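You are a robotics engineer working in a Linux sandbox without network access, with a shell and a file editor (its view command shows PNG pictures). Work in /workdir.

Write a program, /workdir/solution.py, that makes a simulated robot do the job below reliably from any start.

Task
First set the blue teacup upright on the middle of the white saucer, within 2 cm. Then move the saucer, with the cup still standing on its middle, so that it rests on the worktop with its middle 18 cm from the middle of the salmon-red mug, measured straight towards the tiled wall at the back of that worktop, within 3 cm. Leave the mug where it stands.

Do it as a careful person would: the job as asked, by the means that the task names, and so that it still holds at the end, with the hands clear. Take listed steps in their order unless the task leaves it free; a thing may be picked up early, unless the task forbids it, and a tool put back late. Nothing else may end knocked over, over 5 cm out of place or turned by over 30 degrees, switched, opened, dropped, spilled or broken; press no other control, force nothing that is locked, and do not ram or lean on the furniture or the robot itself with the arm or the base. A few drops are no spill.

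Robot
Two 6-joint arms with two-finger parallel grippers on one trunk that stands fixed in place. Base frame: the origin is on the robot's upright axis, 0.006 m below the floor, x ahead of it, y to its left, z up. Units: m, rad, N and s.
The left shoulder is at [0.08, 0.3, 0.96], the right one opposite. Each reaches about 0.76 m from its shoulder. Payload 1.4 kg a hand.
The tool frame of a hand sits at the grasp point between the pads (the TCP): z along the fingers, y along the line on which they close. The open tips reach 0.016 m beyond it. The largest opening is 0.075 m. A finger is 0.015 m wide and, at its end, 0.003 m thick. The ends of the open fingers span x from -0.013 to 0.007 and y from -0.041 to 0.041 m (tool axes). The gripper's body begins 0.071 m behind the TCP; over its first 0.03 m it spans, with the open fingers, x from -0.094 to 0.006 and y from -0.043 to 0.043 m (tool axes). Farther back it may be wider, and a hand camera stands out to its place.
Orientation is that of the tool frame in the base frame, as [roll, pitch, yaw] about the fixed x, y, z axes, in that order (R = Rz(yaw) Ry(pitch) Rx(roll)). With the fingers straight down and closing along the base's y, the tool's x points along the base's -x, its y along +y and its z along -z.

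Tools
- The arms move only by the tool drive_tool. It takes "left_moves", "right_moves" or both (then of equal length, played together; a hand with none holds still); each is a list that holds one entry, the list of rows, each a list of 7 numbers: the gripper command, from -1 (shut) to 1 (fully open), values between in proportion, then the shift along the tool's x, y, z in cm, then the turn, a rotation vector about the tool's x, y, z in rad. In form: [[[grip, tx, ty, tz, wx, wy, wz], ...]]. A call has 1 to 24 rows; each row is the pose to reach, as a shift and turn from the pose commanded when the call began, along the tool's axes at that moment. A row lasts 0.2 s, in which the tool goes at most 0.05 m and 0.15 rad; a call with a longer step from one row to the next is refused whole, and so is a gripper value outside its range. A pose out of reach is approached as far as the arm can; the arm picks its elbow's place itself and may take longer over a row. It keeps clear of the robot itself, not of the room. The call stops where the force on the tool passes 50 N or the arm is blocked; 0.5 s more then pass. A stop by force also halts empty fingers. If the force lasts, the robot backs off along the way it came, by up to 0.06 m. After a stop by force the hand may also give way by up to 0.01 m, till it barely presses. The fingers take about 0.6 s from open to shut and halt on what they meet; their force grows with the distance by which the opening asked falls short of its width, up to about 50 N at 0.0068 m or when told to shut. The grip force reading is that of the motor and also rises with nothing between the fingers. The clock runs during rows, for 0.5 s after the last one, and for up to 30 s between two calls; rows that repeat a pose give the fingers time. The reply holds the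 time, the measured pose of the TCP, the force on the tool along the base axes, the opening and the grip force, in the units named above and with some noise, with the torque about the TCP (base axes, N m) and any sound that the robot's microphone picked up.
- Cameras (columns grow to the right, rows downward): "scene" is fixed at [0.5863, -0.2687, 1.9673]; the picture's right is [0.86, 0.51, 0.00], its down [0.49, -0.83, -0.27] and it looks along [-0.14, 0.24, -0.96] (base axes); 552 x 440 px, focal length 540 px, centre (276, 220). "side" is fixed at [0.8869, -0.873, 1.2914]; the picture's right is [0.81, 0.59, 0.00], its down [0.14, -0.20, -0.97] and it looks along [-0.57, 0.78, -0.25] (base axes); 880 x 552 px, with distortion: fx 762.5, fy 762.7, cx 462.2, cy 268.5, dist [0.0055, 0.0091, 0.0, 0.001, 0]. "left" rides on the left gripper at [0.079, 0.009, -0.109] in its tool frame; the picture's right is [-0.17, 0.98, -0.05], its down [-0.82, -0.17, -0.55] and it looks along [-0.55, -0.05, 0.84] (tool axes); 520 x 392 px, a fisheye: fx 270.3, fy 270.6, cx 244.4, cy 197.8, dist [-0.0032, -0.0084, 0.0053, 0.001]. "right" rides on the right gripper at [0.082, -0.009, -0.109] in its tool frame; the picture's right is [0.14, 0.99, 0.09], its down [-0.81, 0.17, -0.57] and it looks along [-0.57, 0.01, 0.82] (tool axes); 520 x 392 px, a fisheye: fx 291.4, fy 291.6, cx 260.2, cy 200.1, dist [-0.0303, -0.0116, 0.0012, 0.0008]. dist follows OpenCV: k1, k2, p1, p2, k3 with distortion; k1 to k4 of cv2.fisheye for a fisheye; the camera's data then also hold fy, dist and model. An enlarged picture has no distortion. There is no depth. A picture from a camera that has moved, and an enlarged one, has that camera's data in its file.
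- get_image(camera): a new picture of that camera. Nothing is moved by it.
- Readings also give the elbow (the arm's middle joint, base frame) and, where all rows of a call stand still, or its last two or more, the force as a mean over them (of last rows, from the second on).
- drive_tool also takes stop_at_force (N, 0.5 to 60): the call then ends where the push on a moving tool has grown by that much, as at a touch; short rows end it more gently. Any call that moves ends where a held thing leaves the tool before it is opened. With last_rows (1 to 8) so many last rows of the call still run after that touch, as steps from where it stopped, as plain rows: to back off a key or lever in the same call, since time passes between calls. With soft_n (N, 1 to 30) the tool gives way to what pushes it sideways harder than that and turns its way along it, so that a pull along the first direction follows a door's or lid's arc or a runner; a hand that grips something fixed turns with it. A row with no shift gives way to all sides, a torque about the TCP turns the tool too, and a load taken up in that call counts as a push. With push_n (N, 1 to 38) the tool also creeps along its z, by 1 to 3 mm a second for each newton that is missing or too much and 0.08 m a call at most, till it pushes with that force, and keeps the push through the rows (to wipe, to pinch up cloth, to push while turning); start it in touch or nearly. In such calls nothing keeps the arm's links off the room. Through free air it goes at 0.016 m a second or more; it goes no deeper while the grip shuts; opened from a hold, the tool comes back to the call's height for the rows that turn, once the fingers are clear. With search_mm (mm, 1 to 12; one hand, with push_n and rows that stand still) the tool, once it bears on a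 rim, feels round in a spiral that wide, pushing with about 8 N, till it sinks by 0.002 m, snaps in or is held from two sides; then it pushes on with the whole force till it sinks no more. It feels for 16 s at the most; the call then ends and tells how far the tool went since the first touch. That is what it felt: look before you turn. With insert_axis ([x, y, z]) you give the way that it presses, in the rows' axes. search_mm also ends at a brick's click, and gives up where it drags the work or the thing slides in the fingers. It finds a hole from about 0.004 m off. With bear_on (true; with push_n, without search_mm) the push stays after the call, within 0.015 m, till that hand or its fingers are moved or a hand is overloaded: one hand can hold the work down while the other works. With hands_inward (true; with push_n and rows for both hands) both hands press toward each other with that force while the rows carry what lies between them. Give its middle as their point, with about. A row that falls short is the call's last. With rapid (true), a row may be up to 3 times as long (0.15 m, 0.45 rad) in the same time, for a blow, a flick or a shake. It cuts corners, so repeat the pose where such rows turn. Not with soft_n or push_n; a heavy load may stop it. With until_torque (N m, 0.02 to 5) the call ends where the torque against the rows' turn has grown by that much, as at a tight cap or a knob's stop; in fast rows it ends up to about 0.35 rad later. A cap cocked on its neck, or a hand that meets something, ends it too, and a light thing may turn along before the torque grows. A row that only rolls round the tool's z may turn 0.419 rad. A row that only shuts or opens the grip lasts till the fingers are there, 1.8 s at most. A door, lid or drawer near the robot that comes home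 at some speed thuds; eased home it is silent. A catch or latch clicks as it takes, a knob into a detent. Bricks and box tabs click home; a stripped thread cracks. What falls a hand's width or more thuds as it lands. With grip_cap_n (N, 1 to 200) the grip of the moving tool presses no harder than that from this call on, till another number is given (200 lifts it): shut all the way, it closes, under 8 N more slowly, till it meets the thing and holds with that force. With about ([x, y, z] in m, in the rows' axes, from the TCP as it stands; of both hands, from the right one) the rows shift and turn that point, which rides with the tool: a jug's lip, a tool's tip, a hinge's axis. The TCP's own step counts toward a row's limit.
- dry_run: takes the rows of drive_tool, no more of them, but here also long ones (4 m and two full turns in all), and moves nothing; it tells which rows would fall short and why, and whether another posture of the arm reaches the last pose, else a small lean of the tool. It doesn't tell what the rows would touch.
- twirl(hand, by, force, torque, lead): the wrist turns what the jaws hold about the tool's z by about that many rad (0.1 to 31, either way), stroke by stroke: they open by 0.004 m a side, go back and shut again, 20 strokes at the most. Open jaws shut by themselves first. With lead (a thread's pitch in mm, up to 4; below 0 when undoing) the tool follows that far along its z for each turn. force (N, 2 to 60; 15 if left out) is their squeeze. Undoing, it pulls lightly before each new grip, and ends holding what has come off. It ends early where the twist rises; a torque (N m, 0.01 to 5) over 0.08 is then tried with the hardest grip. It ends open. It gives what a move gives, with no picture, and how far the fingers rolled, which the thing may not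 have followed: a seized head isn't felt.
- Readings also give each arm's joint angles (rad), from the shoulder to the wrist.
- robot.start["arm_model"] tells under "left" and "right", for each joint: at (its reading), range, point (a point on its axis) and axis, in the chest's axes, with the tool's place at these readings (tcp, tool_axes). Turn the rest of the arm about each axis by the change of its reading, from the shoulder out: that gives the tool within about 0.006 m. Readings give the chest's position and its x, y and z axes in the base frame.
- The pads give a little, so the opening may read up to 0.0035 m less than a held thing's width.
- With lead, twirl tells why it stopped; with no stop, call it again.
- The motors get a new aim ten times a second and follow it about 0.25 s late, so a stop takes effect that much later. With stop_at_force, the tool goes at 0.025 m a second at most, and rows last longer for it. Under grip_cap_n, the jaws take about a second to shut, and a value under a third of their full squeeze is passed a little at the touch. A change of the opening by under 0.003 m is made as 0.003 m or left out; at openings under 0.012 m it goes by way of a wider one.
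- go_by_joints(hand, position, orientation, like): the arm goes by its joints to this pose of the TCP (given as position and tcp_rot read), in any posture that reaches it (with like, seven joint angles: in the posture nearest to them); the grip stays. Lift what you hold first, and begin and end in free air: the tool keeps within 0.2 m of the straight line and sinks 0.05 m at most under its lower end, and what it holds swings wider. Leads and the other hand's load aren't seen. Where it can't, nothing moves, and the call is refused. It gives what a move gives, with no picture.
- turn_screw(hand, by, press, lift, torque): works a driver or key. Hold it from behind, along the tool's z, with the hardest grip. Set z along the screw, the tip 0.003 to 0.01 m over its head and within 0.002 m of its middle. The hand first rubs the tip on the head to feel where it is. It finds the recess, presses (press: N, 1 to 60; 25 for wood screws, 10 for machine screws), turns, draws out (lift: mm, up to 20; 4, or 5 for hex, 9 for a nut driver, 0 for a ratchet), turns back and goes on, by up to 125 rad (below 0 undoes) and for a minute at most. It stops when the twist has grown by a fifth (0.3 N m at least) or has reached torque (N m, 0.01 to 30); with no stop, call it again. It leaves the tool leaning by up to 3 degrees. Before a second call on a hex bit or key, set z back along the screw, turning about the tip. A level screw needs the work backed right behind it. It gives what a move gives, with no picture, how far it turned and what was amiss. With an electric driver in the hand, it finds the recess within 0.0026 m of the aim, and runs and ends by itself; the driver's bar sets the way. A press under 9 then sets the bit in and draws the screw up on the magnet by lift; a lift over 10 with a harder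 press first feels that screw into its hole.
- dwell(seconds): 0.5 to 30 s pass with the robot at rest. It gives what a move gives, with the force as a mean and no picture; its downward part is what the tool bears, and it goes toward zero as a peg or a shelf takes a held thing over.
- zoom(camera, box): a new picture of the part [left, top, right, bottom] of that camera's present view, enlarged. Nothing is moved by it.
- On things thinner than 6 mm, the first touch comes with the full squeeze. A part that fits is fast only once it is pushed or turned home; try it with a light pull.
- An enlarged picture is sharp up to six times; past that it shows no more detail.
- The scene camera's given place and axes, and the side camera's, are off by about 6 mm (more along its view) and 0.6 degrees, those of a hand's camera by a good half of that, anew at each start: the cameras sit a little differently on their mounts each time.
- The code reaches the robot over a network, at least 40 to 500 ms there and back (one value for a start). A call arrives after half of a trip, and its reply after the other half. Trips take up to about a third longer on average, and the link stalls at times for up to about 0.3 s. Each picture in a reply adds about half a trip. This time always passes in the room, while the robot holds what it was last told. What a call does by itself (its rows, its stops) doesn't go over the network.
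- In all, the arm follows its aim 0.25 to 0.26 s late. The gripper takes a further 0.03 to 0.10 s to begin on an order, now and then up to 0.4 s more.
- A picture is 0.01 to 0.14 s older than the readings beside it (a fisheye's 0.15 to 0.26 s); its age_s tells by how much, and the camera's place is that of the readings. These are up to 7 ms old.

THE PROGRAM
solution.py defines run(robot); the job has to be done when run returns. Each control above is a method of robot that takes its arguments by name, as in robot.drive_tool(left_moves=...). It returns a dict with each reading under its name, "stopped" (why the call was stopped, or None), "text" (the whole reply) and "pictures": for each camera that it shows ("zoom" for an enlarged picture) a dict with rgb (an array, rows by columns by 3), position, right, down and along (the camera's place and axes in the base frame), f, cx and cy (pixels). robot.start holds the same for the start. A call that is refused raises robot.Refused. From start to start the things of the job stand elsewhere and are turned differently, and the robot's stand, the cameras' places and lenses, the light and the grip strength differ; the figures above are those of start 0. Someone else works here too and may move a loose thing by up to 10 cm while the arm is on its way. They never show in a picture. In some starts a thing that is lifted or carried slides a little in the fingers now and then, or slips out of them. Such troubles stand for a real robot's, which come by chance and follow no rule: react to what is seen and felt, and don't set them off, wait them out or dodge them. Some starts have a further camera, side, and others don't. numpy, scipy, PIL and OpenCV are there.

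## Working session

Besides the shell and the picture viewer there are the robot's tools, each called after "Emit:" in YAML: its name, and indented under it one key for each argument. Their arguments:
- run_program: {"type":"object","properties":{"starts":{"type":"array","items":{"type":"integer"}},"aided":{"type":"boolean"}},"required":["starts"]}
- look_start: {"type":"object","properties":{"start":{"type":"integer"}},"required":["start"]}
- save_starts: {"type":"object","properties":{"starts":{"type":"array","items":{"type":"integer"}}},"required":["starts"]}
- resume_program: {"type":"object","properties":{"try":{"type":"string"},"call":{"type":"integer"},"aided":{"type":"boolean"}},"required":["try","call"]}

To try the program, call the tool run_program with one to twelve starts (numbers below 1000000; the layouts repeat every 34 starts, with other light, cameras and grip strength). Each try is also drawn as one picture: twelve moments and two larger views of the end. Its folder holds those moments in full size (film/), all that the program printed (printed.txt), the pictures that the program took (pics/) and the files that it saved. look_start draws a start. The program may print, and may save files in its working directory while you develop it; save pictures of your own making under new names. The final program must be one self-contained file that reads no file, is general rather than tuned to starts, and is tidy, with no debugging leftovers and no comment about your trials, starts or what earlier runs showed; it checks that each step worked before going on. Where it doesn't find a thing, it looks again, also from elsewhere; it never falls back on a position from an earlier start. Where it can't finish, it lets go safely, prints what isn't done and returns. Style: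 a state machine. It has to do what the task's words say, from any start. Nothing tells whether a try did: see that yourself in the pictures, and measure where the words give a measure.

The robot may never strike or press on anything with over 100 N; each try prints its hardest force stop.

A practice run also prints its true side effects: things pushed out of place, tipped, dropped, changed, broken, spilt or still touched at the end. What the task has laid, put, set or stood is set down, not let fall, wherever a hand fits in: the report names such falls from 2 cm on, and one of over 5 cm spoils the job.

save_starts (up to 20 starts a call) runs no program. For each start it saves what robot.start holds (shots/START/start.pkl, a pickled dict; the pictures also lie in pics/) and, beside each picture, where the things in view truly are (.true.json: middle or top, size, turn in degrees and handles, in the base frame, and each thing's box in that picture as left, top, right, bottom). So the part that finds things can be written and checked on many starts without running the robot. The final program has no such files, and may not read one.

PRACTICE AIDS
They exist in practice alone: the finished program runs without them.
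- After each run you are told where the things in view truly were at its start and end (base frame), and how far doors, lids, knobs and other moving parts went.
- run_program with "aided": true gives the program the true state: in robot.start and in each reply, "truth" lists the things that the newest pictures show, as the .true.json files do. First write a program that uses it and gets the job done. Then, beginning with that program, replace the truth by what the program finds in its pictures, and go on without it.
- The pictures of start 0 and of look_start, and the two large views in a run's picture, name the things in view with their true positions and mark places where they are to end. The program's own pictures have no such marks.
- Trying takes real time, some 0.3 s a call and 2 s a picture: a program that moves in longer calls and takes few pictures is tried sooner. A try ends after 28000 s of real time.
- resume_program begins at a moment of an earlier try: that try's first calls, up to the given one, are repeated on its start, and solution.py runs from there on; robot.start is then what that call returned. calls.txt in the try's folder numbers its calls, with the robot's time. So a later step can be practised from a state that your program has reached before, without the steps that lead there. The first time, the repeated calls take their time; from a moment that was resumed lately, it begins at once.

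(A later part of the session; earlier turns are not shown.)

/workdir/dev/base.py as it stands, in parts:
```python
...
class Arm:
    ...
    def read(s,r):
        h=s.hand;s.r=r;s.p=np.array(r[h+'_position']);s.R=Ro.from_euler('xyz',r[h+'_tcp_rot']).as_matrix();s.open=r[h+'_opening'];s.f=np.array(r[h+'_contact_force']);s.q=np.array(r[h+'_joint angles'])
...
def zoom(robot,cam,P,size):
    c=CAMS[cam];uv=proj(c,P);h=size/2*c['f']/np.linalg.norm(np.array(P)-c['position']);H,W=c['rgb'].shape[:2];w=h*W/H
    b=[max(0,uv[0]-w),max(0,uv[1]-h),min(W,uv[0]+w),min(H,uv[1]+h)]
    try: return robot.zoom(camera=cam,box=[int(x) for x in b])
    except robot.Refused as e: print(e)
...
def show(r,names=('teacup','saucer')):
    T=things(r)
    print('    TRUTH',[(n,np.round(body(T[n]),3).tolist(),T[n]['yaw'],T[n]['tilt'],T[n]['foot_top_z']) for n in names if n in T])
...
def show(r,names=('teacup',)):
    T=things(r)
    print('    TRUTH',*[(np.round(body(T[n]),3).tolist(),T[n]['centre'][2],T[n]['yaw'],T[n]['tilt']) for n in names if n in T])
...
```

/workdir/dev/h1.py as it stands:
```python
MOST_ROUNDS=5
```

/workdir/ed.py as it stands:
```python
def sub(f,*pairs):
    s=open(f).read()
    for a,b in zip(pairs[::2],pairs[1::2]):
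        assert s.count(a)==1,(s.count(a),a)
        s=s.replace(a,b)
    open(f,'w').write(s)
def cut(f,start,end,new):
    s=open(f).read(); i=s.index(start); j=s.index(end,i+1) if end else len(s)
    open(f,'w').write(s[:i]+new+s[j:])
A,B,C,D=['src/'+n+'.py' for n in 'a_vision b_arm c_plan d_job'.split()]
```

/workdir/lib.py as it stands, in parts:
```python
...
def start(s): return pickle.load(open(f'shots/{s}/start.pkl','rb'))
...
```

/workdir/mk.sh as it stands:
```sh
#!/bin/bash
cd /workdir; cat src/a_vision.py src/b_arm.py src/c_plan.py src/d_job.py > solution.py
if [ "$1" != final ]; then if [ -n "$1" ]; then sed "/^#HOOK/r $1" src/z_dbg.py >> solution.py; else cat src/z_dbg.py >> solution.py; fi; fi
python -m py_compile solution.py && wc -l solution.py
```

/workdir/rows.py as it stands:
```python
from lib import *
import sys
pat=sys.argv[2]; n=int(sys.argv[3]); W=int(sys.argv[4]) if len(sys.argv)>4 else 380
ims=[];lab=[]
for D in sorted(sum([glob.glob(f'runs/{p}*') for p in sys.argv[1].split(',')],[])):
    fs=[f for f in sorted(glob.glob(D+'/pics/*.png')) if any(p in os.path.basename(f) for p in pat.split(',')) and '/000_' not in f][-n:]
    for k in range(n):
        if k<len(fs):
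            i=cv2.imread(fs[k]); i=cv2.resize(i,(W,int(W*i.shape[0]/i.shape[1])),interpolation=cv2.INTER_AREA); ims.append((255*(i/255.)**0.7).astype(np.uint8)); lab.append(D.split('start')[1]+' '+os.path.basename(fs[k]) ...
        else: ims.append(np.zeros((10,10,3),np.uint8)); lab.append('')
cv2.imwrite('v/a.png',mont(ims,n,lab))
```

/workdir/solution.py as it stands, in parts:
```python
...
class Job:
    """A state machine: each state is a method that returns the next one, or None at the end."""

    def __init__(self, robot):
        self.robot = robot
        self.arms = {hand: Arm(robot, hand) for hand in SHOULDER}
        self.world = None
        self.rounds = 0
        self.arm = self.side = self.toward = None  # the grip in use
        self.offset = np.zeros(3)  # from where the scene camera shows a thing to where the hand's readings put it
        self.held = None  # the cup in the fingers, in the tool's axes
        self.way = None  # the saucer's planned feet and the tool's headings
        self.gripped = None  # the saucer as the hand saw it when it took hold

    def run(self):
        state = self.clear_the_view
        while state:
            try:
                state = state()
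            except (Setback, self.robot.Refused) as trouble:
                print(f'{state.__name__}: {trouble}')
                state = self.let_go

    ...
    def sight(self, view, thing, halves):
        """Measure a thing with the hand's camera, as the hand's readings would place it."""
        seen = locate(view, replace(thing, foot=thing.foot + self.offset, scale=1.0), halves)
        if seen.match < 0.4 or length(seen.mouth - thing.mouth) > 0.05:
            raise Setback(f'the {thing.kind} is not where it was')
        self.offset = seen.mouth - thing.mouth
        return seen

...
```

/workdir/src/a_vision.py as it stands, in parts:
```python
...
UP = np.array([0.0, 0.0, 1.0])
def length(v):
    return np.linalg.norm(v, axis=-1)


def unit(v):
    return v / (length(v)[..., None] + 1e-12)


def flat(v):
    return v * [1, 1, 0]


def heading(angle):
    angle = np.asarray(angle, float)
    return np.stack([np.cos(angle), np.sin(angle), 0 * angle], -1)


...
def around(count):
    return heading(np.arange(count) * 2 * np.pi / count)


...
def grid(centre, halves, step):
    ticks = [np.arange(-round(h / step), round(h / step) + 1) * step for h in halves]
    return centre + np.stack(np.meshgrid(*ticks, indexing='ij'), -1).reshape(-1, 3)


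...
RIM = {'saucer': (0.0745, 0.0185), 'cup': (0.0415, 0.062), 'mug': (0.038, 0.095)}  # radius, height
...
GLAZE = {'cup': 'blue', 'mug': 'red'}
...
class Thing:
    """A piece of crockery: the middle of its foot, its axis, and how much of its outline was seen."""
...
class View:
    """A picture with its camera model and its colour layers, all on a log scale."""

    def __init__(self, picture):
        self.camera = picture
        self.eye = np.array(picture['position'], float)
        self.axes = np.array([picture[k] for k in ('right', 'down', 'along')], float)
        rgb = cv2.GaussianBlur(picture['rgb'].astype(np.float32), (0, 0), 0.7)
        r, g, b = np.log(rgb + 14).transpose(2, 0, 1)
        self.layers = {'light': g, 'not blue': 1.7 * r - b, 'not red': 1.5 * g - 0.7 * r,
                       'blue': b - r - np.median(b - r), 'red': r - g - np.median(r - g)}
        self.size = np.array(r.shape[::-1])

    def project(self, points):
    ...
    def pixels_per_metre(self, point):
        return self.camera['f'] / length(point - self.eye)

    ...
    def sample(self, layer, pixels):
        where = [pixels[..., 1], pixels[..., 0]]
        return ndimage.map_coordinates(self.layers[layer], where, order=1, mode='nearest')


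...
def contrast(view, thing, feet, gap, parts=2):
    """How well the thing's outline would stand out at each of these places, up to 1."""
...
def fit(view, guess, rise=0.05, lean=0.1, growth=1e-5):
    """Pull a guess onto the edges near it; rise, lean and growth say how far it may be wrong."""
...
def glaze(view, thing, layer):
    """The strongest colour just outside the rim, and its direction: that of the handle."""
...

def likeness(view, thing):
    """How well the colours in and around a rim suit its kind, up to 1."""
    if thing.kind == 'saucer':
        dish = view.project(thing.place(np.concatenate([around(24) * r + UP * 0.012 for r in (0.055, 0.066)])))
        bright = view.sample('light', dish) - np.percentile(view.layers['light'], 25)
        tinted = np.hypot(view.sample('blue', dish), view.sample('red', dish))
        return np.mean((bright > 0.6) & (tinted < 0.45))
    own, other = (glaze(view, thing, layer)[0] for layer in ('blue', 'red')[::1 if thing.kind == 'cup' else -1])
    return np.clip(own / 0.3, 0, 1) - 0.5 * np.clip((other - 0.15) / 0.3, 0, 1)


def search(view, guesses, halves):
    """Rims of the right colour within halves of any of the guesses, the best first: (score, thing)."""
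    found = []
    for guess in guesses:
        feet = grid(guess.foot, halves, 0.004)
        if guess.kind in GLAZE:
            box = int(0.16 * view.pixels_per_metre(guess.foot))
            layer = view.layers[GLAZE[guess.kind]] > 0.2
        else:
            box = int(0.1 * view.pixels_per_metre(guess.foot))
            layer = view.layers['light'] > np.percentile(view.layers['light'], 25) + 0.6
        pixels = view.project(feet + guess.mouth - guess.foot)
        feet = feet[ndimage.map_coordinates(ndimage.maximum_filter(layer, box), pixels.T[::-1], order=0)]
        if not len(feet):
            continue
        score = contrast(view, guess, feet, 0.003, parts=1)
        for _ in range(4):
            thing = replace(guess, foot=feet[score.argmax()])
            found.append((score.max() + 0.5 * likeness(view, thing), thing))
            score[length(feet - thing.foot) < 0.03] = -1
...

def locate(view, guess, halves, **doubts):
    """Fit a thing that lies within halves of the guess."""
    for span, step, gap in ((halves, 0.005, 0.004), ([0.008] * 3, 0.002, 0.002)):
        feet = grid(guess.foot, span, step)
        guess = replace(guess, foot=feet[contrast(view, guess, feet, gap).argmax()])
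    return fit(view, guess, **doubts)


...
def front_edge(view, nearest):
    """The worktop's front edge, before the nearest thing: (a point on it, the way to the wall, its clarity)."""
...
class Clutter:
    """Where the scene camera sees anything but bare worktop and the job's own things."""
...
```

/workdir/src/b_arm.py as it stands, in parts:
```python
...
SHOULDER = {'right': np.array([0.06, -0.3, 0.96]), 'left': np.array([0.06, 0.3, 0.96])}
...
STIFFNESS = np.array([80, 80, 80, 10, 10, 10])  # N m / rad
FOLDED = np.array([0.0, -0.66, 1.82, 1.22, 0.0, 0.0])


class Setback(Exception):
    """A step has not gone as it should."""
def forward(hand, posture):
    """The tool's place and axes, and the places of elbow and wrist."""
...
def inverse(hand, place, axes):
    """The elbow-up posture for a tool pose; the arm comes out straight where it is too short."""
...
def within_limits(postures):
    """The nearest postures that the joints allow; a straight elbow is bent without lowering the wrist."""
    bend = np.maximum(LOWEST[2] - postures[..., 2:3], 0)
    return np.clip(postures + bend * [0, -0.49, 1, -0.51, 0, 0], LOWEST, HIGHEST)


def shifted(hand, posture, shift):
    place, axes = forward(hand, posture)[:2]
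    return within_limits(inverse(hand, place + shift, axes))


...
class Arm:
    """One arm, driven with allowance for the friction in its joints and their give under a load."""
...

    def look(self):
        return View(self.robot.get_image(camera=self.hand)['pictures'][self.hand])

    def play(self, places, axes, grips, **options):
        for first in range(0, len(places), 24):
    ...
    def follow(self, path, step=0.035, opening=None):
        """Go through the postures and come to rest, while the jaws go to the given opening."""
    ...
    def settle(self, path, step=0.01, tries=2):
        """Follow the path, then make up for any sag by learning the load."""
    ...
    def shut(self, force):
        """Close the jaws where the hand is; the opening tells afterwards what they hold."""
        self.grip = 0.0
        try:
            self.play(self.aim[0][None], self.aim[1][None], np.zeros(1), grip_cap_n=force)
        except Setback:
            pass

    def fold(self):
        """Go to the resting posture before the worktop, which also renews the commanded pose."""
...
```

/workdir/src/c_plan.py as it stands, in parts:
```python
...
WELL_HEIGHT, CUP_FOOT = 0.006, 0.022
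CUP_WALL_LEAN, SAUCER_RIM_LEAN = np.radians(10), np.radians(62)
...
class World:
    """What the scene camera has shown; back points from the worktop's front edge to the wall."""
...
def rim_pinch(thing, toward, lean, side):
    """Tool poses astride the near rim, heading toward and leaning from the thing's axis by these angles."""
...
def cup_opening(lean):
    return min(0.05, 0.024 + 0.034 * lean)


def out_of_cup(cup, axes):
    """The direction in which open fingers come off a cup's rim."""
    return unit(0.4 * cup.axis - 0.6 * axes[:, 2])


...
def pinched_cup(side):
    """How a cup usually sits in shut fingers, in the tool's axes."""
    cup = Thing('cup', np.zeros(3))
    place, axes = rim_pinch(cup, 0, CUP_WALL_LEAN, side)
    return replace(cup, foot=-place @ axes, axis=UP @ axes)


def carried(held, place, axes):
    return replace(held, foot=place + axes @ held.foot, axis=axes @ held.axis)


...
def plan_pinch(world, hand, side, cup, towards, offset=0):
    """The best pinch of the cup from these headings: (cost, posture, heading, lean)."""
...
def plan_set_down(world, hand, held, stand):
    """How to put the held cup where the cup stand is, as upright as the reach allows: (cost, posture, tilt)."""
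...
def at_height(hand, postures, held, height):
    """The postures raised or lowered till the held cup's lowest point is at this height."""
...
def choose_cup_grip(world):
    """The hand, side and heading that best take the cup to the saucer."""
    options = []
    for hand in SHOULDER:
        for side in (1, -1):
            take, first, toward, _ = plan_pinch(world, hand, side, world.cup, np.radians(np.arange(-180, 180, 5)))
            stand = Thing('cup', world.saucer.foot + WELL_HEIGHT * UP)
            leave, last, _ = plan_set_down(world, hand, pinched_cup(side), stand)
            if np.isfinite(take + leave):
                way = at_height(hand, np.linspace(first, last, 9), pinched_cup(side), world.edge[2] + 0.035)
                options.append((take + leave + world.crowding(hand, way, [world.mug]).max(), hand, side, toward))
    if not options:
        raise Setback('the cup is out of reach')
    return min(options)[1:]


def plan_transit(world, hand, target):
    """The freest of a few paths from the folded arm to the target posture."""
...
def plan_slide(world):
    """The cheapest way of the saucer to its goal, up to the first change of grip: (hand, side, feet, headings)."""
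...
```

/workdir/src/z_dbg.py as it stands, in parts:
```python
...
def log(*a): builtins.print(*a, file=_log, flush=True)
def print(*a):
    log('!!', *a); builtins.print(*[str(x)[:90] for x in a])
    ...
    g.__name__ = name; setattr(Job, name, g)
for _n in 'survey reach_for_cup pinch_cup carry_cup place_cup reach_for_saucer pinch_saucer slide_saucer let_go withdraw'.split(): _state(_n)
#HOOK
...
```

```bash
cd /workdir && wc -l src/*; cat runs/009_start10/log.txt | cut -c1-150; head -62 runs/009_start0/log.txt | tail -16| cut -c1-150; python rows.py 009 zoom 9 200
```

```text
  305 src/a_vision.py
  158 src/b_arm.py
  208 src/c_plan.py
  207 src/d_job.py
   53 src/z_dbg.py
  931 total
== survey call 2 t=2.5 
  3 search saucer [(1.45, [492, -40]), (0.51, [876, -368]), (0.4, [904, -196])]
  4 fit saucer [493 -37 936] ax[-0.  0.] s1.000 m1.00
  4 search cup [(1.36, [776, -4]), (0.69, [572, 344]), (0.66, [612, 372])]
  5 fit cup [776  -2 936] ax[0. 0.] s1.016 m0.86
  5 search mug [(1.46, [420, 188]), (1.39, [420, 188]), (0.88, [420, 192])]
  6 fit mug [420 190 936] ax[-0. -0.] s0.984 m0.65
== reach_for_cup call 6 t=2.5 
  8 go [ 690  -11 1042] err[0 1 0] b65 e0.69 L0.0 o0.0497 T[764 -10 948]y-75t0 S[478 -47 927]y128t0
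== pinch_cup call 8 t=12.0 ('right', -1, 10)
  9 fit cup [765 -11 934] ax[-3. -0.] s1.000 m0.57
  10 go [ 698  -16 1004] err[0 1 1] b59 e0.58 L0.0 o0.0497 T[764 -10 948]y-75t0 S[478 -47 927]y128t0
  11 fit cup [763 -11 933] ax[-3. -0.] s1.000 m0.68
  12 go [ 697  -16 1003] err[0 2 0] b59 e0.58 L0.0 o0.0497 T[764 -10 948]y-75t0 S[478 -47 927]y128t0
  13 go [717 -13 977] err[-1  1  2] b59 e0.42 L0.0 o0.0497 T[764 -10 948]y-75t0 S[478 -47 927]y128t0
  14 shut7 [718 -13 980] o0.0286 T[764 -11 948]y-76t1 S[478 -47 927]y128t0
  15 shut15 [715 -14 972] o0.0113 T[766  -9 955]y-75t30 S[478 -47 927]y128t0
  16 shut30 [713 -15 960] o0.0048 T[761 -10 954]y-73t46 S[478 -47 927]y128t0
== carry_cup call 16 t=22.9 
  17 go [704 -18 962] err[ -4  -1 -27] b55 e0.50 L1.5 o0.0048 T[754 -12 954]y-72t45 S[478 -47 927]y128t0
  18 go [706 -19 970] err[ -2  -2 -19] b56 e0.51 L3.3 o0.0048 T[755 -12 962]y-72t46 S[478 -47 927]y128t0
  19 go [710 -16 993] err[2 1 4] b60 e0.49 L4.5 o0.0048 T[760 -11 987]y-72t49 S[478 -47 927]y128t0
  20 go [708 -17 989] err[0 0 1] b59 e0.50 L4.2 o0.0048 T[758 -11 983]y-72t48 S[478 -47 927]y128t0
  21 fit cup [779  -5 983] ax[-48. -14.] s1.000 m0.53
  22 go [ 443  -79 1026] err[-2 -2 -1] b12 e0.57 L4.2 o0.0048 T[471 -55 992]y-31t1 S[478 -47 927]y128t0
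== place_cup call 22 t=34.7 
  23 fit cup [474 -47 968] ax[-2. -2.] s1.000 m0.70
  23 fit saucer [479 -36 928] ax[-1. -4.] s1.000 m0.72
  24 go [ 447  -69 1005] err[-2  0  1] b12 e0.63 L4.2 o0.0048 T[475 -44 973]y-32t1 S[478 -47 927]y128t0
  25 fit cup [478 -36 948] ax[-1. -4.] s1.000 m0.71
  25 fit saucer [480 -37 925] ax[-1. -4.] s1.000 m0.68
  26 go [445 -69 988] err[-1 -1  0] b11 e0.76 L4.2 o0.0048 T[474 -46 954]y-36t2 S[478 -47 927]y128t0
  27 go [446 -69 986] err[-1 -1  0] b11 e0.77 L0.0 o0.0048 T[475 -46 954]y-36t2 S[478 -47 927]y128t0
  28 go [447 -68 988] err[ 1  0 -1] b11 e0.74 L0.0 o0.0298 T[475 -45 954]y-36t0 S[478 -47 927]y128t0
  29 go [ 458  -64 1036] err[8 3 1] b16 e0.48 L0.0 o0.0298 T[475 -45 954]y-36t0 S[478 -47 927]y128t0
== withdraw call 29 t=44.5 
  30 go [ 214 -181 1053] err[-2 -1  1] b30 e1.82 L0.0 o0.0298 T[475 -45 954]y-36t0 S[478 -47 927]y128t0
== survey call 31 t=48.7 
  32 search saucer [(1.48, [492, -36]), (0.5, [868, -356]), (0.36, [904, -164])]
  33 fit saucer [493 -37 936] ax[-0.  0.] s1.000 m1.00
  33 search cup [(1.09, [492, -36]), (0.79, [528, -20]), (0.49, [464, -24])]
  34 fit cup [490 -37 936] ax[ 0. -0.] s1.018 m1.00
  34 search mug [(1.45, [420, 188]), (1.39, [420, 188]), (0.88, [420, 192])]
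  35 fit mug [420 190 936] ax[-0. -0.] s0.985 m0.68
== reach_for_saucer call 35 t=48.7 
  36 go [ 395  -90 1004] err[ 0 -2 -3] b62 e2.22 L0.0 o0.0269 T[475 -45 954]y-36t0 S[478 -47 927]y128t0
== pinch_saucer call 36 t=55.5 ('right', -1, 30)
  37 fit saucer [475 -40 935] ax[-3. -2.] s1.000 m0.69
  38 go [385 -86 950] err[ 0  0 -2] b65 e2.45 L0.0 o0.0269 T[475 -45 954]y-36t0 S[478 -47 927]y128t0
  39 fit saucer [477 -41 931] ax[-2. -2.] s1.000 m0.42
  40 go [386 -87 950] err[0 0 0] b64 e2.43 L0.0 o0.0269 T[475 -45 954]y-36t0 S[478 -47 927]y128t0
  41 go [413 -72 950] err[0 0 0] b64 e2.32 L0.0 o0.0269 T[475 -45 954]y-36t0 S[478 -47 927]y128t0
  42 shut7 [415 -71 952] o0.0029 T[478 -43 956]y-36t3 S[481 -46 928]y128t3
  43 shut18 [415 -71 952] o0.0029 T[478 -43 956]y-36t3 S[481 -46 928]y128t3
== slide_saucer call 43 t=64.2 
  45 go [542 140 954] err[0 0 4] b65 e0.98 L0.0 o0.0029 T[581 196 956]y-5t4 S[584 195 929]y158t4
== let_go call 45 t=72.8 
  46 go [542 140 952] err[ 0  0 -2] b65 e0.98 L0.0 o0.0238 T[580 195 954]y-5t0 S[584 194 927]y158t0
  47 go [524 108 967] err[ 0  0 -4] b64 e1.18 L0.0 o0.0238 T[580 195 954]y-5t0 S[584 194 927]y158t0
== withdraw call 47 t=76.4 
  48 go [ 206 -161 1056] err[-3 -1  0] b30 e1.83 L0.0 o0.0238 T[580 195 954]y-5t0 S[584 194 927]y158t0
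== survey call 49 t=81.9 
  50 search saucer [(1.41, [596, 204]), (0.49, [868, -356]), (0.35, [904, -164])]
  51 fit saucer [598 203 936] ax[-0. -0.] s1.000 m1.00
  51 search cup [(1.14, [596, 204]), (0.62, [616, 228]), (0.5, [628, 184])]
  52 fit cup [595 203 936] ax[-0.  0.] s1.023 m0.95
  52 search mug [(1.45, [420, 188]), (1.39, [420, 188]), (0.88, [416, 196])]
  53 fit mug [420 190 936] ax[-0. -0.] s0.984 m0.66
!! END cup [-4  1] t0 saucer [-1  0] t=81.9
!! pinch_cup: the cup is not where it was
== let_go call 36 t=51.4 
== withdraw call 36 t=51.4 
  37 go [ 250  181 1069] err[ 0 -1  2] b30 e1.81 L0.0 o0.051 T[ 476 -117  953]y-50t0 S[ 477 -122  925]y-28t0
== survey call 38 t=57.8 
  39 search saucer [(1.5, [488, -120]), (0.62, [780, 308]), (0.61, [752, 284])]
  40 fit saucer [ 488 -119  912] ax[ 0. -0.] s1.000 m1.00
  40 search cup [(1.13, [768, 252]), (1.11, [804, 316]), (1.11, [772, 316])]
  41 fit cup [770 254 912] ax[-0.  0.] s0.940 m0.13
  41 search mug [(1.4, [480, 12]), (1.39, [480, 12]), (0.82, [552, 152])]
  42 fit mug [478  13 912] ax[-0.  0.] s0.977 m0.72
== reach_for_cup call 42 t=57.8 
  44 go [ 698  229 1027] err[-1 -1 -1] b45 e0.37 L0.0 o0.051 T[ 476 -117  953]y-50t0 S[ 477 -122  925]y-28t0
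== pinch_cup call 44 t=67.5 ('left', 1, 15)
  45 fit cup [735 238 913] ax[0. 1.] s1.000 m0.27
!! pinch_cup: the cup is not where it was
```

View /workdir/v/a.png

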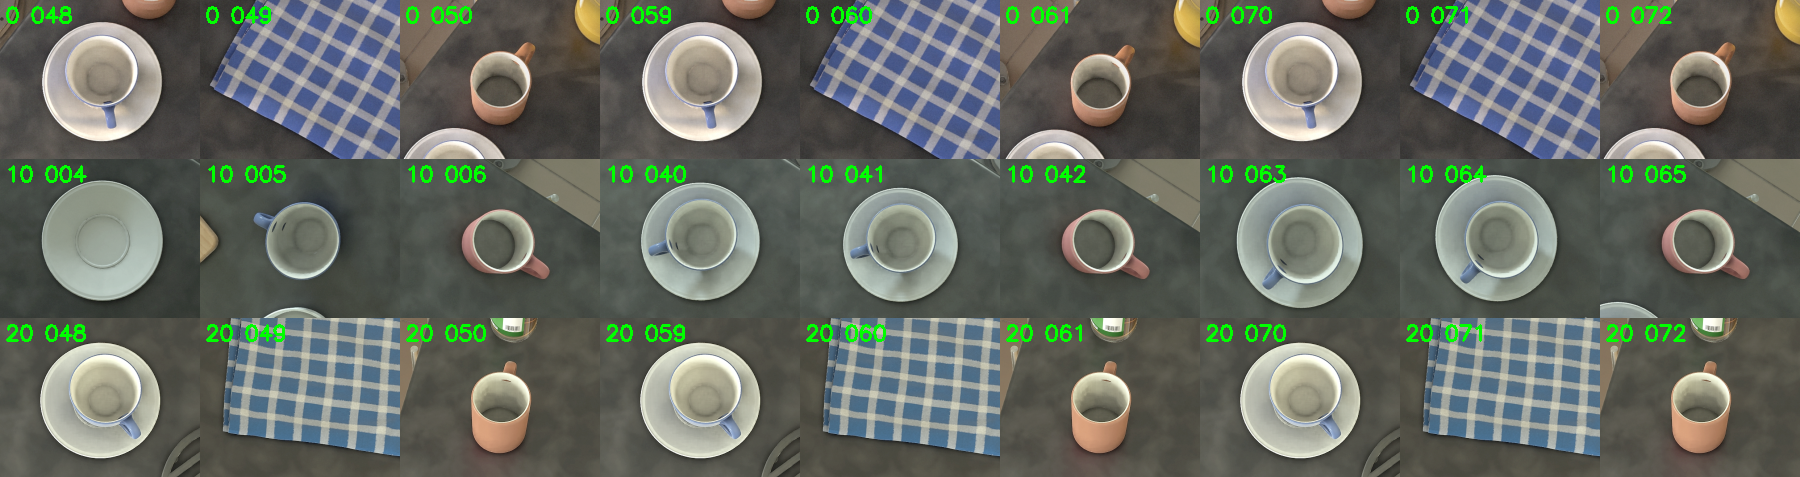

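View /workdir/runs/009_start10/film.png

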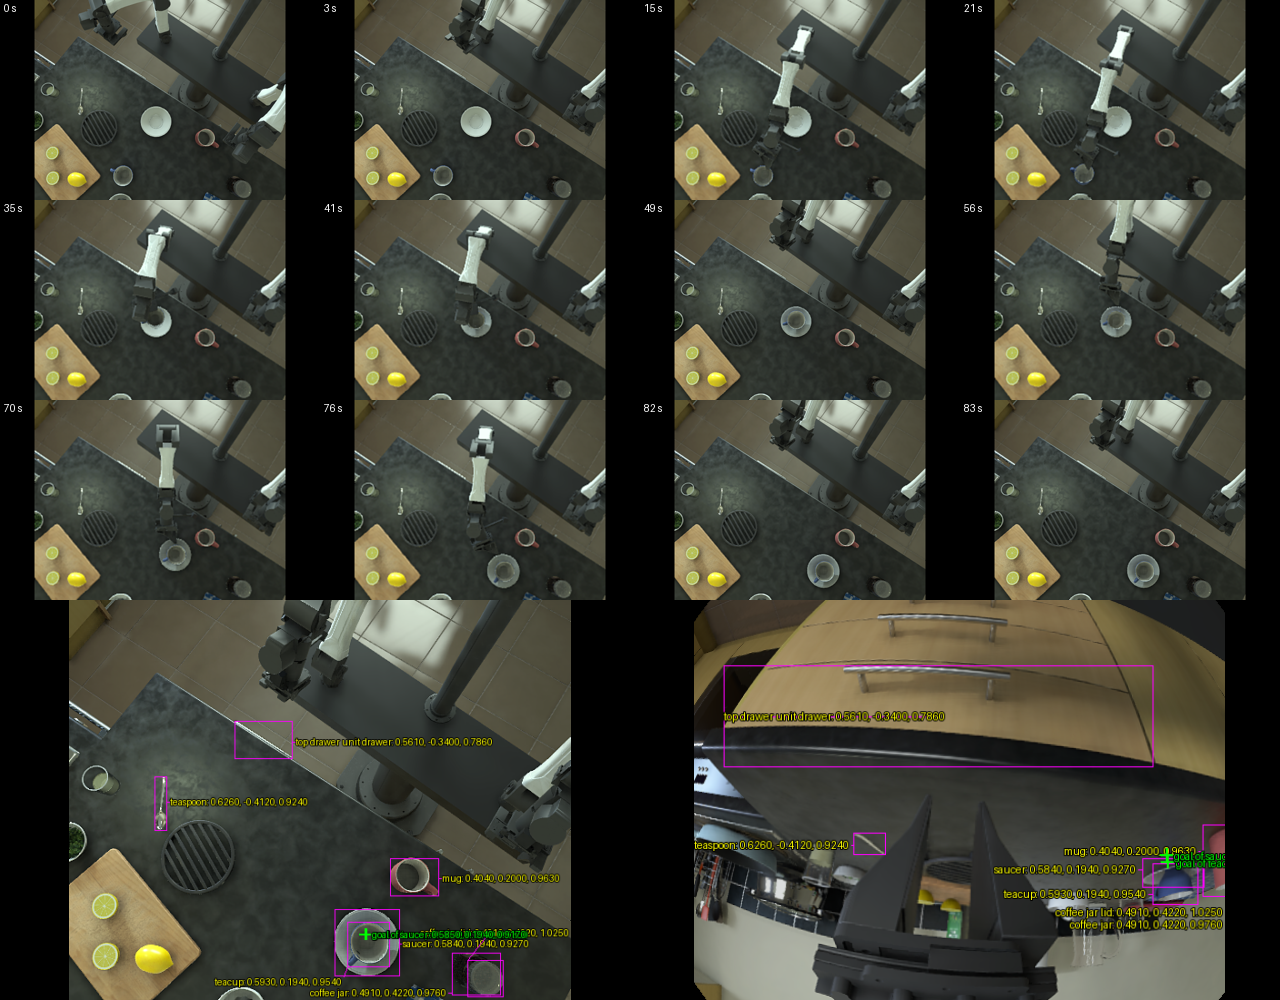

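```bash
cd /workdir && python - <<'E'
from ed import *
cut(A,'def likeness(','def locate(','''def likeness(view, thing):
    """How well the colours in and around a rim suit its kind, up to 1."""
    radius, height = RIM[thing.kind]
    inside = view.project(thing.place(np.concatenate([around(24) * radius * s + UP * height for s in (0.7, 0.85)])))
    blue, red = view.sample('blue', inside), view.sample('red', inside)
    if thing.kind == 'saucer':
        return np.mean((view.sample('light', inside) > 0.6) & (np.hypot(blue, red) < 0.45))
    own, other = (glaze(view, thing, layer)[0] for layer in ('blue', 'red')[::1 if thing.kind == 'cup' else -1])
    return np.clip(own / 0.25, 0, 1) - 0.5 * (other > own + 0.1) - 1.5 * np.mean(blue > 0.3)


def search(view, guesses, feet):
    """Rims of the right colour, like one of the guesses and at one of these feet: (score, thing), the best first."""
    kind = guesses[0].kind
    coloured = view.layers[GLAZE[kind]] > 0.15 if kind in GLAZE else view.layers['light'] > 0.6
    promising = ndimage.maximum_filter(coloured, int(0.16 * view.pixels_per_metre(feet.mean(0))))
    found = []
    for guess in guesses:
        pixels = view.project(feet + guess.mouth)
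        places = feet[ndimage.map_coordinates(promising, pixels.T[::-1], order=0)] + guess.foot
        score = contrast(view, guess, places, 0.003, parts=1)
        for _ in range(min(12, len(places))):
            thing = replace(guess, foot=places[score.argmax()])
            found.append((score.max() + 0.5 * likeness(view, thing), thing))
            score[length(places - thing.foot) < 0.04] = -1
    found.sort(key=lambda pair: -pair[0])
    return found


''')
sub(A,"{'light': g, 'not blue'","{'light': g - np.percentile(g, 15), 'not blue'",
"    def __init__(self, picture):\n        self.camera = picture\n","    def __init__(self, picture, name=None):\n        self.camera, self.name = picture, name\n")
sub(B,"""    def look(self):
        return View(self.robot.get_image(camera=self.hand)['pictures'][self.hand])

""","","FOLDED = np.array([0.0, -0.66, 1.82, 1.22, 0.0, 0.0])\n","""FOLDED = np.array([0.0, -0.66, 1.82, 1.22, 0.0, 0.0])
LOOKOUT = {'right': np.array([0.5, -0.36, 0.9, 1.48, 0.0, 0.0]), 'left': np.array([-0.5, -0.36, 0.9, 1.48, 0.0, 0.0])}
""")
E
cat > src/d_job.py <<'E'


# ---------------------------------------------------------------- surveying

WORK_AREA = np.array([0.62, 0.0, 0.91]), (0.32, 0.55, 0)  # roughly where a kitchen worktop lies before the robot
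LYING = np.radians(58)  # the tilt at which the cup comes to rest on its wall


class Eyes:
    """Finds the crockery in the cameras' pictures."""

    def __init__(self, robot):
        self.robot = robot

    def picture(self, camera):
        return View(self.robot.get_image(camera=camera)['pictures'][camera], camera)

    def enlarge(self, view, thing):
        half = min(0.1 * view.pixels_per_metre(thing.mouth) / view.size[1], 0.4) * view.size
        centre = np.clip(view.project(thing.mouth), half, view.size - half)
        box = [int(v) for v in (*(centre - half), *(centre + half))]
        return View(self.robot.zoom(camera=view.name, box=box)['pictures']['zoom'])

    def find(self, view, guesses, feet, **doubts):
        """The first of the likely places that an enlargement bears out, or None."""
        tried = []
        for score, guess in search(view, guesses, feet):
            if score < 0.7 or len(tried) == 3:
                break
            if any(length(guess.foot - foot) < 0.02 for foot in tried):
                continue
            tried.append(guess.foot)
            close = self.enlarge(view, guess)
            thing = fit(close, fit(close, guess, **doubts), **doubts)
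            if thing.match > 0.5:
                thing.handle = glaze(close, thing, GLAZE[thing.kind])[1] if thing.kind in GLAZE else None
                return thing
        return None

    def crockery(self, view, floor=None):
        """The saucer, cup and mug that this view shows, by kind; floor is their height if that is known."""
        centre, halves = WORK_AREA
        level = Thing('saucer', centre if floor is None else flat(centre) + floor * UP)
        sway = 0.1 if view.name in SHOULDER else 1e-4
        saucers = [Thing('saucer', rise * UP) for rise in ((-0.02, 0, 0.02, 0.04) if floor is None else [0])]
        saucer = self.find(view, saucers, grid(level.foot, halves, 0.004),
                           rise=0.05 if floor is None else 1e-4, lean=sway)
        level = saucer or level
        feet = level.place(grid(flat(centre - level.foot), halves, 0.004))
        mugs = [Thing('mug', 0 * UP, level.axis, scale) for scale in (0.94, 1.0, 1.06)]
        mug = self.find(view, mugs, feet, rise=1e-4, lean=1e-4, growth=0.05)
        standing = [Thing('cup', 0.003 * UP, level.axis)]
        lying = [Thing('cup', 0.02 * UP, np.cos(LYING) * UP + np.sin(LYING) * way) for way in around(12)]
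        cup = (self.find(view, standing, feet, rise=0.002, lean=0.01, growth=0.01)
               or self.find(view, lying, feet, rise=0.005, lean=0.3, growth=0.01))
        return {thing.kind: thing for thing in (saucer, cup, mug) if thing}


def borrow(things, seen):
    """Add to things what only another camera has seen, levelled and lined up by a thing that both show."""
    level = seen['saucer'].lean if 'saucer' in seen else np.eye(3)
    shared = [kind for kind in ('mug', 'saucer', 'cup') if kind in things and kind in seen]
    for kind in seen.keys() - things.keys():
        thing = seen[kind]
        mine, theirs = (things[shared[0]].foot, seen[shared[0]].foot) if shared else (thing.foot, thing.foot)
        things[kind] = replace(thing, foot=mine + (thing.foot - theirs) @ level, axis=thing.axis @ level)


# ---------------------------------------------------------------- the job

CUP_TOLERANCE, SAUCER_TOLERANCE, UPRIGHT = 0.013, 0.015, np.radians(15)
MOST_ROUNDS, MOST_CARRIES = 14, 4


class Job:
    """A state machine: each state is a method that returns the next one, or None at the end."""

    def __init__(self, robot):
        self.robot, self.eyes = robot, Eyes(robot)
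        self.arms = {hand: Arm(robot, hand) for hand in SHOULDER}
        self.world = None
        self.undone = 'the cup is not on the saucer, nor the saucer in its place'
        self.rounds = self.carries = 0
        self.arm = self.side = self.toward = None  # the arm that is out, and how it takes hold
        self.offset = np.zeros(3)  # from where the scene camera shows a thing to where that arm's readings put it
        self.taken = None  # the pinched thing, where the hand found it
        self.way_out = None  # the opening and the shift that get the fingers off it again
        self.held = None  # the cup in the fingers, in the tool's axes
        self.route = None  # the saucer's planned feet and the tool's headings

    def run(self):
        state = self.clear_the_view
        while state:
            try:
                state = state()
            except (Setback, self.robot.Refused) as trouble:
                print(f'{state.__name__}: {trouble}')
                state = self.recover

    # ------------------------------------------------------------ deciding what is next

    def clear_the_view(self):
        for arm in self.arms.values():
            rise = forward(arm.hand, FOLDED)[0][2] - 0.02 - arm.place[2]
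            if rise > 0.02:
                arm.follow([shifted(arm.hand, arm.posture, share * rise * UP) for share in (0.25, 0.5, 0.75, 1)])
            arm.fold()
        return self.survey

    def survey(self):
        self.rounds += 1
        if self.rounds > MOST_ROUNDS:
            return self.give_up
        world = self.world = self.observe()
        if world.cup.tilt > UPRIGHT or length(flat(world.cup.mouth - world.saucer.mouth)) > CUP_TOLERANCE:
            self.undone, remedy = 'the cup does not stand on the middle of the saucer', self.reach_for_cup
        elif length(flat(world.saucer.foot - world.goal)) > SAUCER_TOLERANCE:
            self.undone, remedy = 'the saucer is not in its place behind the mug', self.reach_for_saucer
        else:
            print('Done: the cup stands on the saucer, and the saucer behind the mug.')
            return None
        return remedy if self.rounds < MOST_ROUNDS else self.give_up

    def observe(self):
        known = self.world
        view = self.eyes.picture('scene')
        things = self.eyes.crockery(view, known.edge[2] if known else None)
        for camera in ('side', 'right', 'left'):
            if len(things) < len(RIM) and camera in self.robot.start['pictures']:
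                borrow(things, self.look_from(camera))
        if len(things) < len(RIM):
            raise Setback(f'no camera shows the {" or ".join(RIM.keys() - things.keys())}')
        nearest = flat(min((t.foot for t in things.values()), key=lambda foot: foot[0]))
        edge, back = (known.edge, known.back) if known else front_edge(view, nearest + things['saucer'].foot * UP)[:2]
        return World(**things, edge=edge, back=back, clutter=Clutter(view, edge, back, things.values()))

    def look_from(self, camera):
        arm = self.arms.get(camera)
        if arm:
            arm.follow([LOOKOUT[camera]])
        seen = self.eyes.crockery(self.eyes.picture(camera))
        if arm:
            arm.fold()
        return seen

    def give_up(self):
        print(f'Not done: {self.undone}.')

    # ------------------------------------------------------------ checks

    def sight(self, view, thing, halves):
        """Measure a thing with the hand's camera, where the arm's readings put it."""
        seen = locate(view, replace(thing, foot=thing.foot + self.offset, scale=1.0), halves)
        if seen.match < 0.38 or seen.axis @ thing.axis < np.cos(np.radians(25)):
            raise Setback(f'the {thing.kind} is not where it was')
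        return seen

    def holding(self, thinnest):
        return thinnest < self.arm.opening < 0.014

    def measure_held(self, view):
        if not self.holding(0.002):
            raise Setback('the cup is not in the fingers')
        arm = self.arm
        cup = locate(view, carried(self.held, arm.place, arm.axes), [0.015] * 3, lean=0.2)
        if cup.match > 0.35:
            self.held = replace(cup, foot=(cup.foot - arm.place) @ arm.axes, axis=cup.axis @ arm.axes)

    # ------------------------------------------------------------ the cup onto the saucer

    def reach_for_cup(self):
        hand, self.side, self.toward = choose_cup_grip(self.world)
        self.arm, self.offset = self.arms[hand], np.zeros(3)
        _, pinch, _, lean = plan_pinch(self.world, hand, self.side, self.world.cup, [self.toward])
        hover = shifted(hand, pinch, 0.07 * out_of_cup(self.world.cup, forward(hand, pinch)[1]) + 0.01 * UP)
        self.arm.follow(plan_transit(self.world, hand, hover), opening=cup_opening(lean))
        return self.pinch_cup

    def pinch_cup(self):
        arm, world = self.arm, self.world
        for halves in ([0.04] * 3, [0.015] * 3):
            cup = self.taken = self.sight(self.eyes.picture(arm.hand), world.cup, halves)
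            self.offset = cup.mouth - world.cup.mouth
            cost, pinch, _, lean = plan_pinch(world, arm.hand, self.side, cup, [self.toward], self.offset)
            if not np.isfinite(cost):
                raise Setback('the cup is out of reach')
            outward = out_of_cup(cup, forward(arm.hand, pinch)[1])
            arm.follow([shifted(arm.hand, pinch, 0.035 * outward)], 0.015, cup_opening(lean))
        self.way_out = cup_opening(lean), 0.045 * outward
        arm.settle([shifted(arm.hand, pinch, 0.015 * outward), pinch], tries=1)
        for force in (7, 15, 30):
            arm.shut(force)
        if not self.holding(0.002):
            raise Setback('the fingers have missed the cup')
        self.held, self.carries, arm.load = pinched_cup(self.side), 0, 1.5
        return self.carry_cup

    def hover_cup(self, stand):
        """Lift the cup just clear of the saucer's rim and bring it over the place where it is to stand."""
        arm, height = self.arm, self.world.edge[2] + self.offset[2] + 0.036
        drawn_in = shifted(arm.hand, arm.posture, -0.005 * heading(arm.posture[0]))
        arm.settle([at_height(arm.hand, drawn_in, self.held, height)], tries=3)
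        self.measure_held(self.eyes.picture(arm.hand))
        over = plan_set_down(self.world, arm.hand, self.held, stand)[1]
        arm.settle(at_height(arm.hand, np.linspace(arm.posture, over, 7)[1:], self.held, height), 0.02, tries=1)

    def carry_cup(self):
        self.carries += 1
        self.hover_cup(Thing('cup', self.world.saucer.foot + self.offset + WELL_HEIGHT * UP))
        return self.place_cup

    def place_cup(self):
        arm, world = self.arm, self.world
        for clearance, halves in ((0.014, [0.11, 0.11, 0.025]), (0.006, [0.012] * 3)):
            view = self.eyes.picture(arm.hand)
            self.measure_held(view)
            saucer = self.sight(view, world.saucer, halves)
            moved = flat(saucer.foot - self.offset - world.saucer.foot)
            if length(moved) > 0.03:
                world.saucer.foot = world.saucer.foot + moved
                raise Setback('the saucer has been moved')
            self.offset = saucer.foot - world.saucer.foot
            stand = Thing('cup', saucer.foot + WELL_HEIGHT * saucer.axis, saucer.axis)
            down = plan_set_down(world, arm.hand, self.held, stand)[1]
            arm.settle([shifted(arm.hand, down, clearance * UP)], 0.008, tries=1)
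        return self.set_down(stand)

    def put_cup_back(self):
        self.carries += 1
        stand = Thing('cup', flat(self.taken.foot) + (self.world.edge + self.offset) * UP)
        self.hover_cup(stand)
        return self.set_down(stand)

    def set_down(self, stand):
        """Stand the cup down, let it take its own weight, and open the fingers as it rights itself."""
        arm = self.arm
        _, down, tilt = plan_set_down(self.world, arm.hand, self.held, stand)
        arm.follow([down], 0.006)
        arm.load = 0.0
        arm.follow([shifted(arm.hand, down, -0.003 * UP)], 0.006)
        self.held, self.way_out = None, (cup_opening(tilt + CUP_WALL_LEAN), 0.045 * out_of_cup(stand, arm.axes))
        self.world.cup = replace(self.world.cup, foot=stand.foot - self.offset, axis=UP)
        loose = shifted(arm.hand, down, -self.side * 0.045 * np.sin(tilt) * arm.axes[:, 1])
        arm.follow(np.linspace(down, loose, 4), 0.005, self.way_out[0])
        return self.let_go

    # ------------------------------------------------------------ the saucer to its place

    def reach_for_saucer(self):
        hand, self.side, *self.route = plan_slide(self.world)
        self.arm, self.offset, self.toward = self.arms[hand], np.zeros(3), self.route[1][0]
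        place, axes = rim_pinch(self.world.saucer, self.toward, SAUCER_RIM_LEAN, self.side)
        hover = within_limits(inverse(hand, place - 0.04 * heading(self.toward) + 0.05 * UP, axes))
        self.arm.follow(plan_transit(self.world, hand, hover), opening=0.026)
        return self.pinch_saucer

    def pinch_saucer(self):
        arm, ahead = self.arm, heading(self.toward)
        for above, halves in ((0.018, [0.04] * 3), (0, [0.012] * 3)):
            self.taken = self.sight(self.eyes.picture(arm.hand), self.world.saucer, halves)
            self.offset = self.taken.foot - self.world.saucer.foot
            pinch = inverse(arm.hand, *rim_pinch(self.taken, self.toward, SAUCER_RIM_LEAN, self.side))
            arm.settle([shifted(arm.hand, pinch, above * UP - 0.03 * ahead)], tries=1)
        self.way_out = 0.024, 0.012 * UP - 0.04 * ahead
        arm.follow([pinch], 0.008)
        for force in (7, 18):
            arm.shut(force)
        if not self.holding(0.0005):
            raise Setback('the fingers have missed the saucer')
        return self.slide_saucer

    def slide_saucer(self):
        arm, (feet, towards) = self.arm, self.route
        place, axes = rim_pinch(self.taken, towards, SAUCER_RIM_LEAN, self.side)
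        try:
            arm.follow(inverse(arm.hand, place + feet - feet[0], axes), 0.012)
        finally:
            ahead = unit(flat(arm.axes[:, 2]))
            self.way_out = 0.024, 0.012 * UP - 0.04 * ahead
            self.world.cup.foot = flat(arm.place - self.offset + 0.07 * ahead) + self.world.cup.foot * UP
        if not self.holding(0.0005):
            raise Setback('the saucer has slipped from the fingers')
        return self.let_go

    # ------------------------------------------------------------ getting clear

    def recover(self):
        if self.held and self.holding(0.002) and self.carries < MOST_CARRIES + 2:
            return self.carry_cup if self.carries < MOST_CARRIES else self.put_cup_back
        if self.way_out:
            return self.let_go
        return self.withdraw if self.arm else self.survey

    def let_go(self):
        arm, (opening, shift), here = self.arm, self.way_out, self.arm.posture
        self.held, self.way_out, arm.load = None, None, 0.0
        if arm.grip < opening:
            arm.follow([here] * 2, 0.008, opening)
        arm.follow([shifted(arm.hand, here, shift)], 0.011)
        return self.withdraw

    def withdraw(self):
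        arm, self.arm = self.arm, None
        arm.follow(plan_transit(self.world, arm.hand, arm.posture)[-2::-1])
        arm.fold()
        return self.survey


def run(robot):
    Job(robot).run()
E
sed -i 's/let_go withdraw/let_go withdraw put_cup_back/' src/z_dbg.py; echo "MOST_ROUNDS=7" > dev/h1.py; ./mk.sh dev/h1.py
python - <<'E'
for f in 'a_vision b_arm'.split(): exec(open(f'/workdir/src/{f}.py').read())
p,a,_,_=forward('right',LOOKOUT['right']);print(p,np.degrees(np.arccos(-a[2,2])))
E
cat > brief.py <<'E'
import sys,glob,re
# one line per try: states, match figures
for D in sorted(sum([glob.glob(f'runs/{p}*') for p in sys.argv[1:]],[])):
    o=[];
    for l in open(D+'/log.txt'):
        if l.startswith('== pinch'): o.append('\n   '+l[9]+re.sub(r"[' ]|ight|eft",'',l[l.index('('):].strip()))
        elif l.startswith('== survey'): o.append('|sv')
        elif l.startswith('== carry'): o.append('|ca')
        elif l.startswith('== place'): o.append('|pl')
        elif l.startswith('!!'): o.append('!'+l[3:60].strip().replace('Done: the cup stands on the saucer, and the saucer behind','Done'))
        elif ' fit ' in l:
            w=l.split(); t=w[2][0]+w[-1][2:].lstrip('0')
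            if last==(w[0],w[2]): o[-1]=t
            else: o.append(t)
            last=(w[0],w[2]); continue
        elif 'shut30' in l or 'shut18' in l: o.append(f'{b} '+re.search(r' (o0\S*)',l).group(1))
        elif ' go ' in l: b=re.search(r' (b\d+)',l).group(1)
        last=None
    print(D[5:],*o)
E
```

```text
1028 solution.py
[ 0.24793458 -0.19733087  1.2366758 ] 50.50007914453133
```

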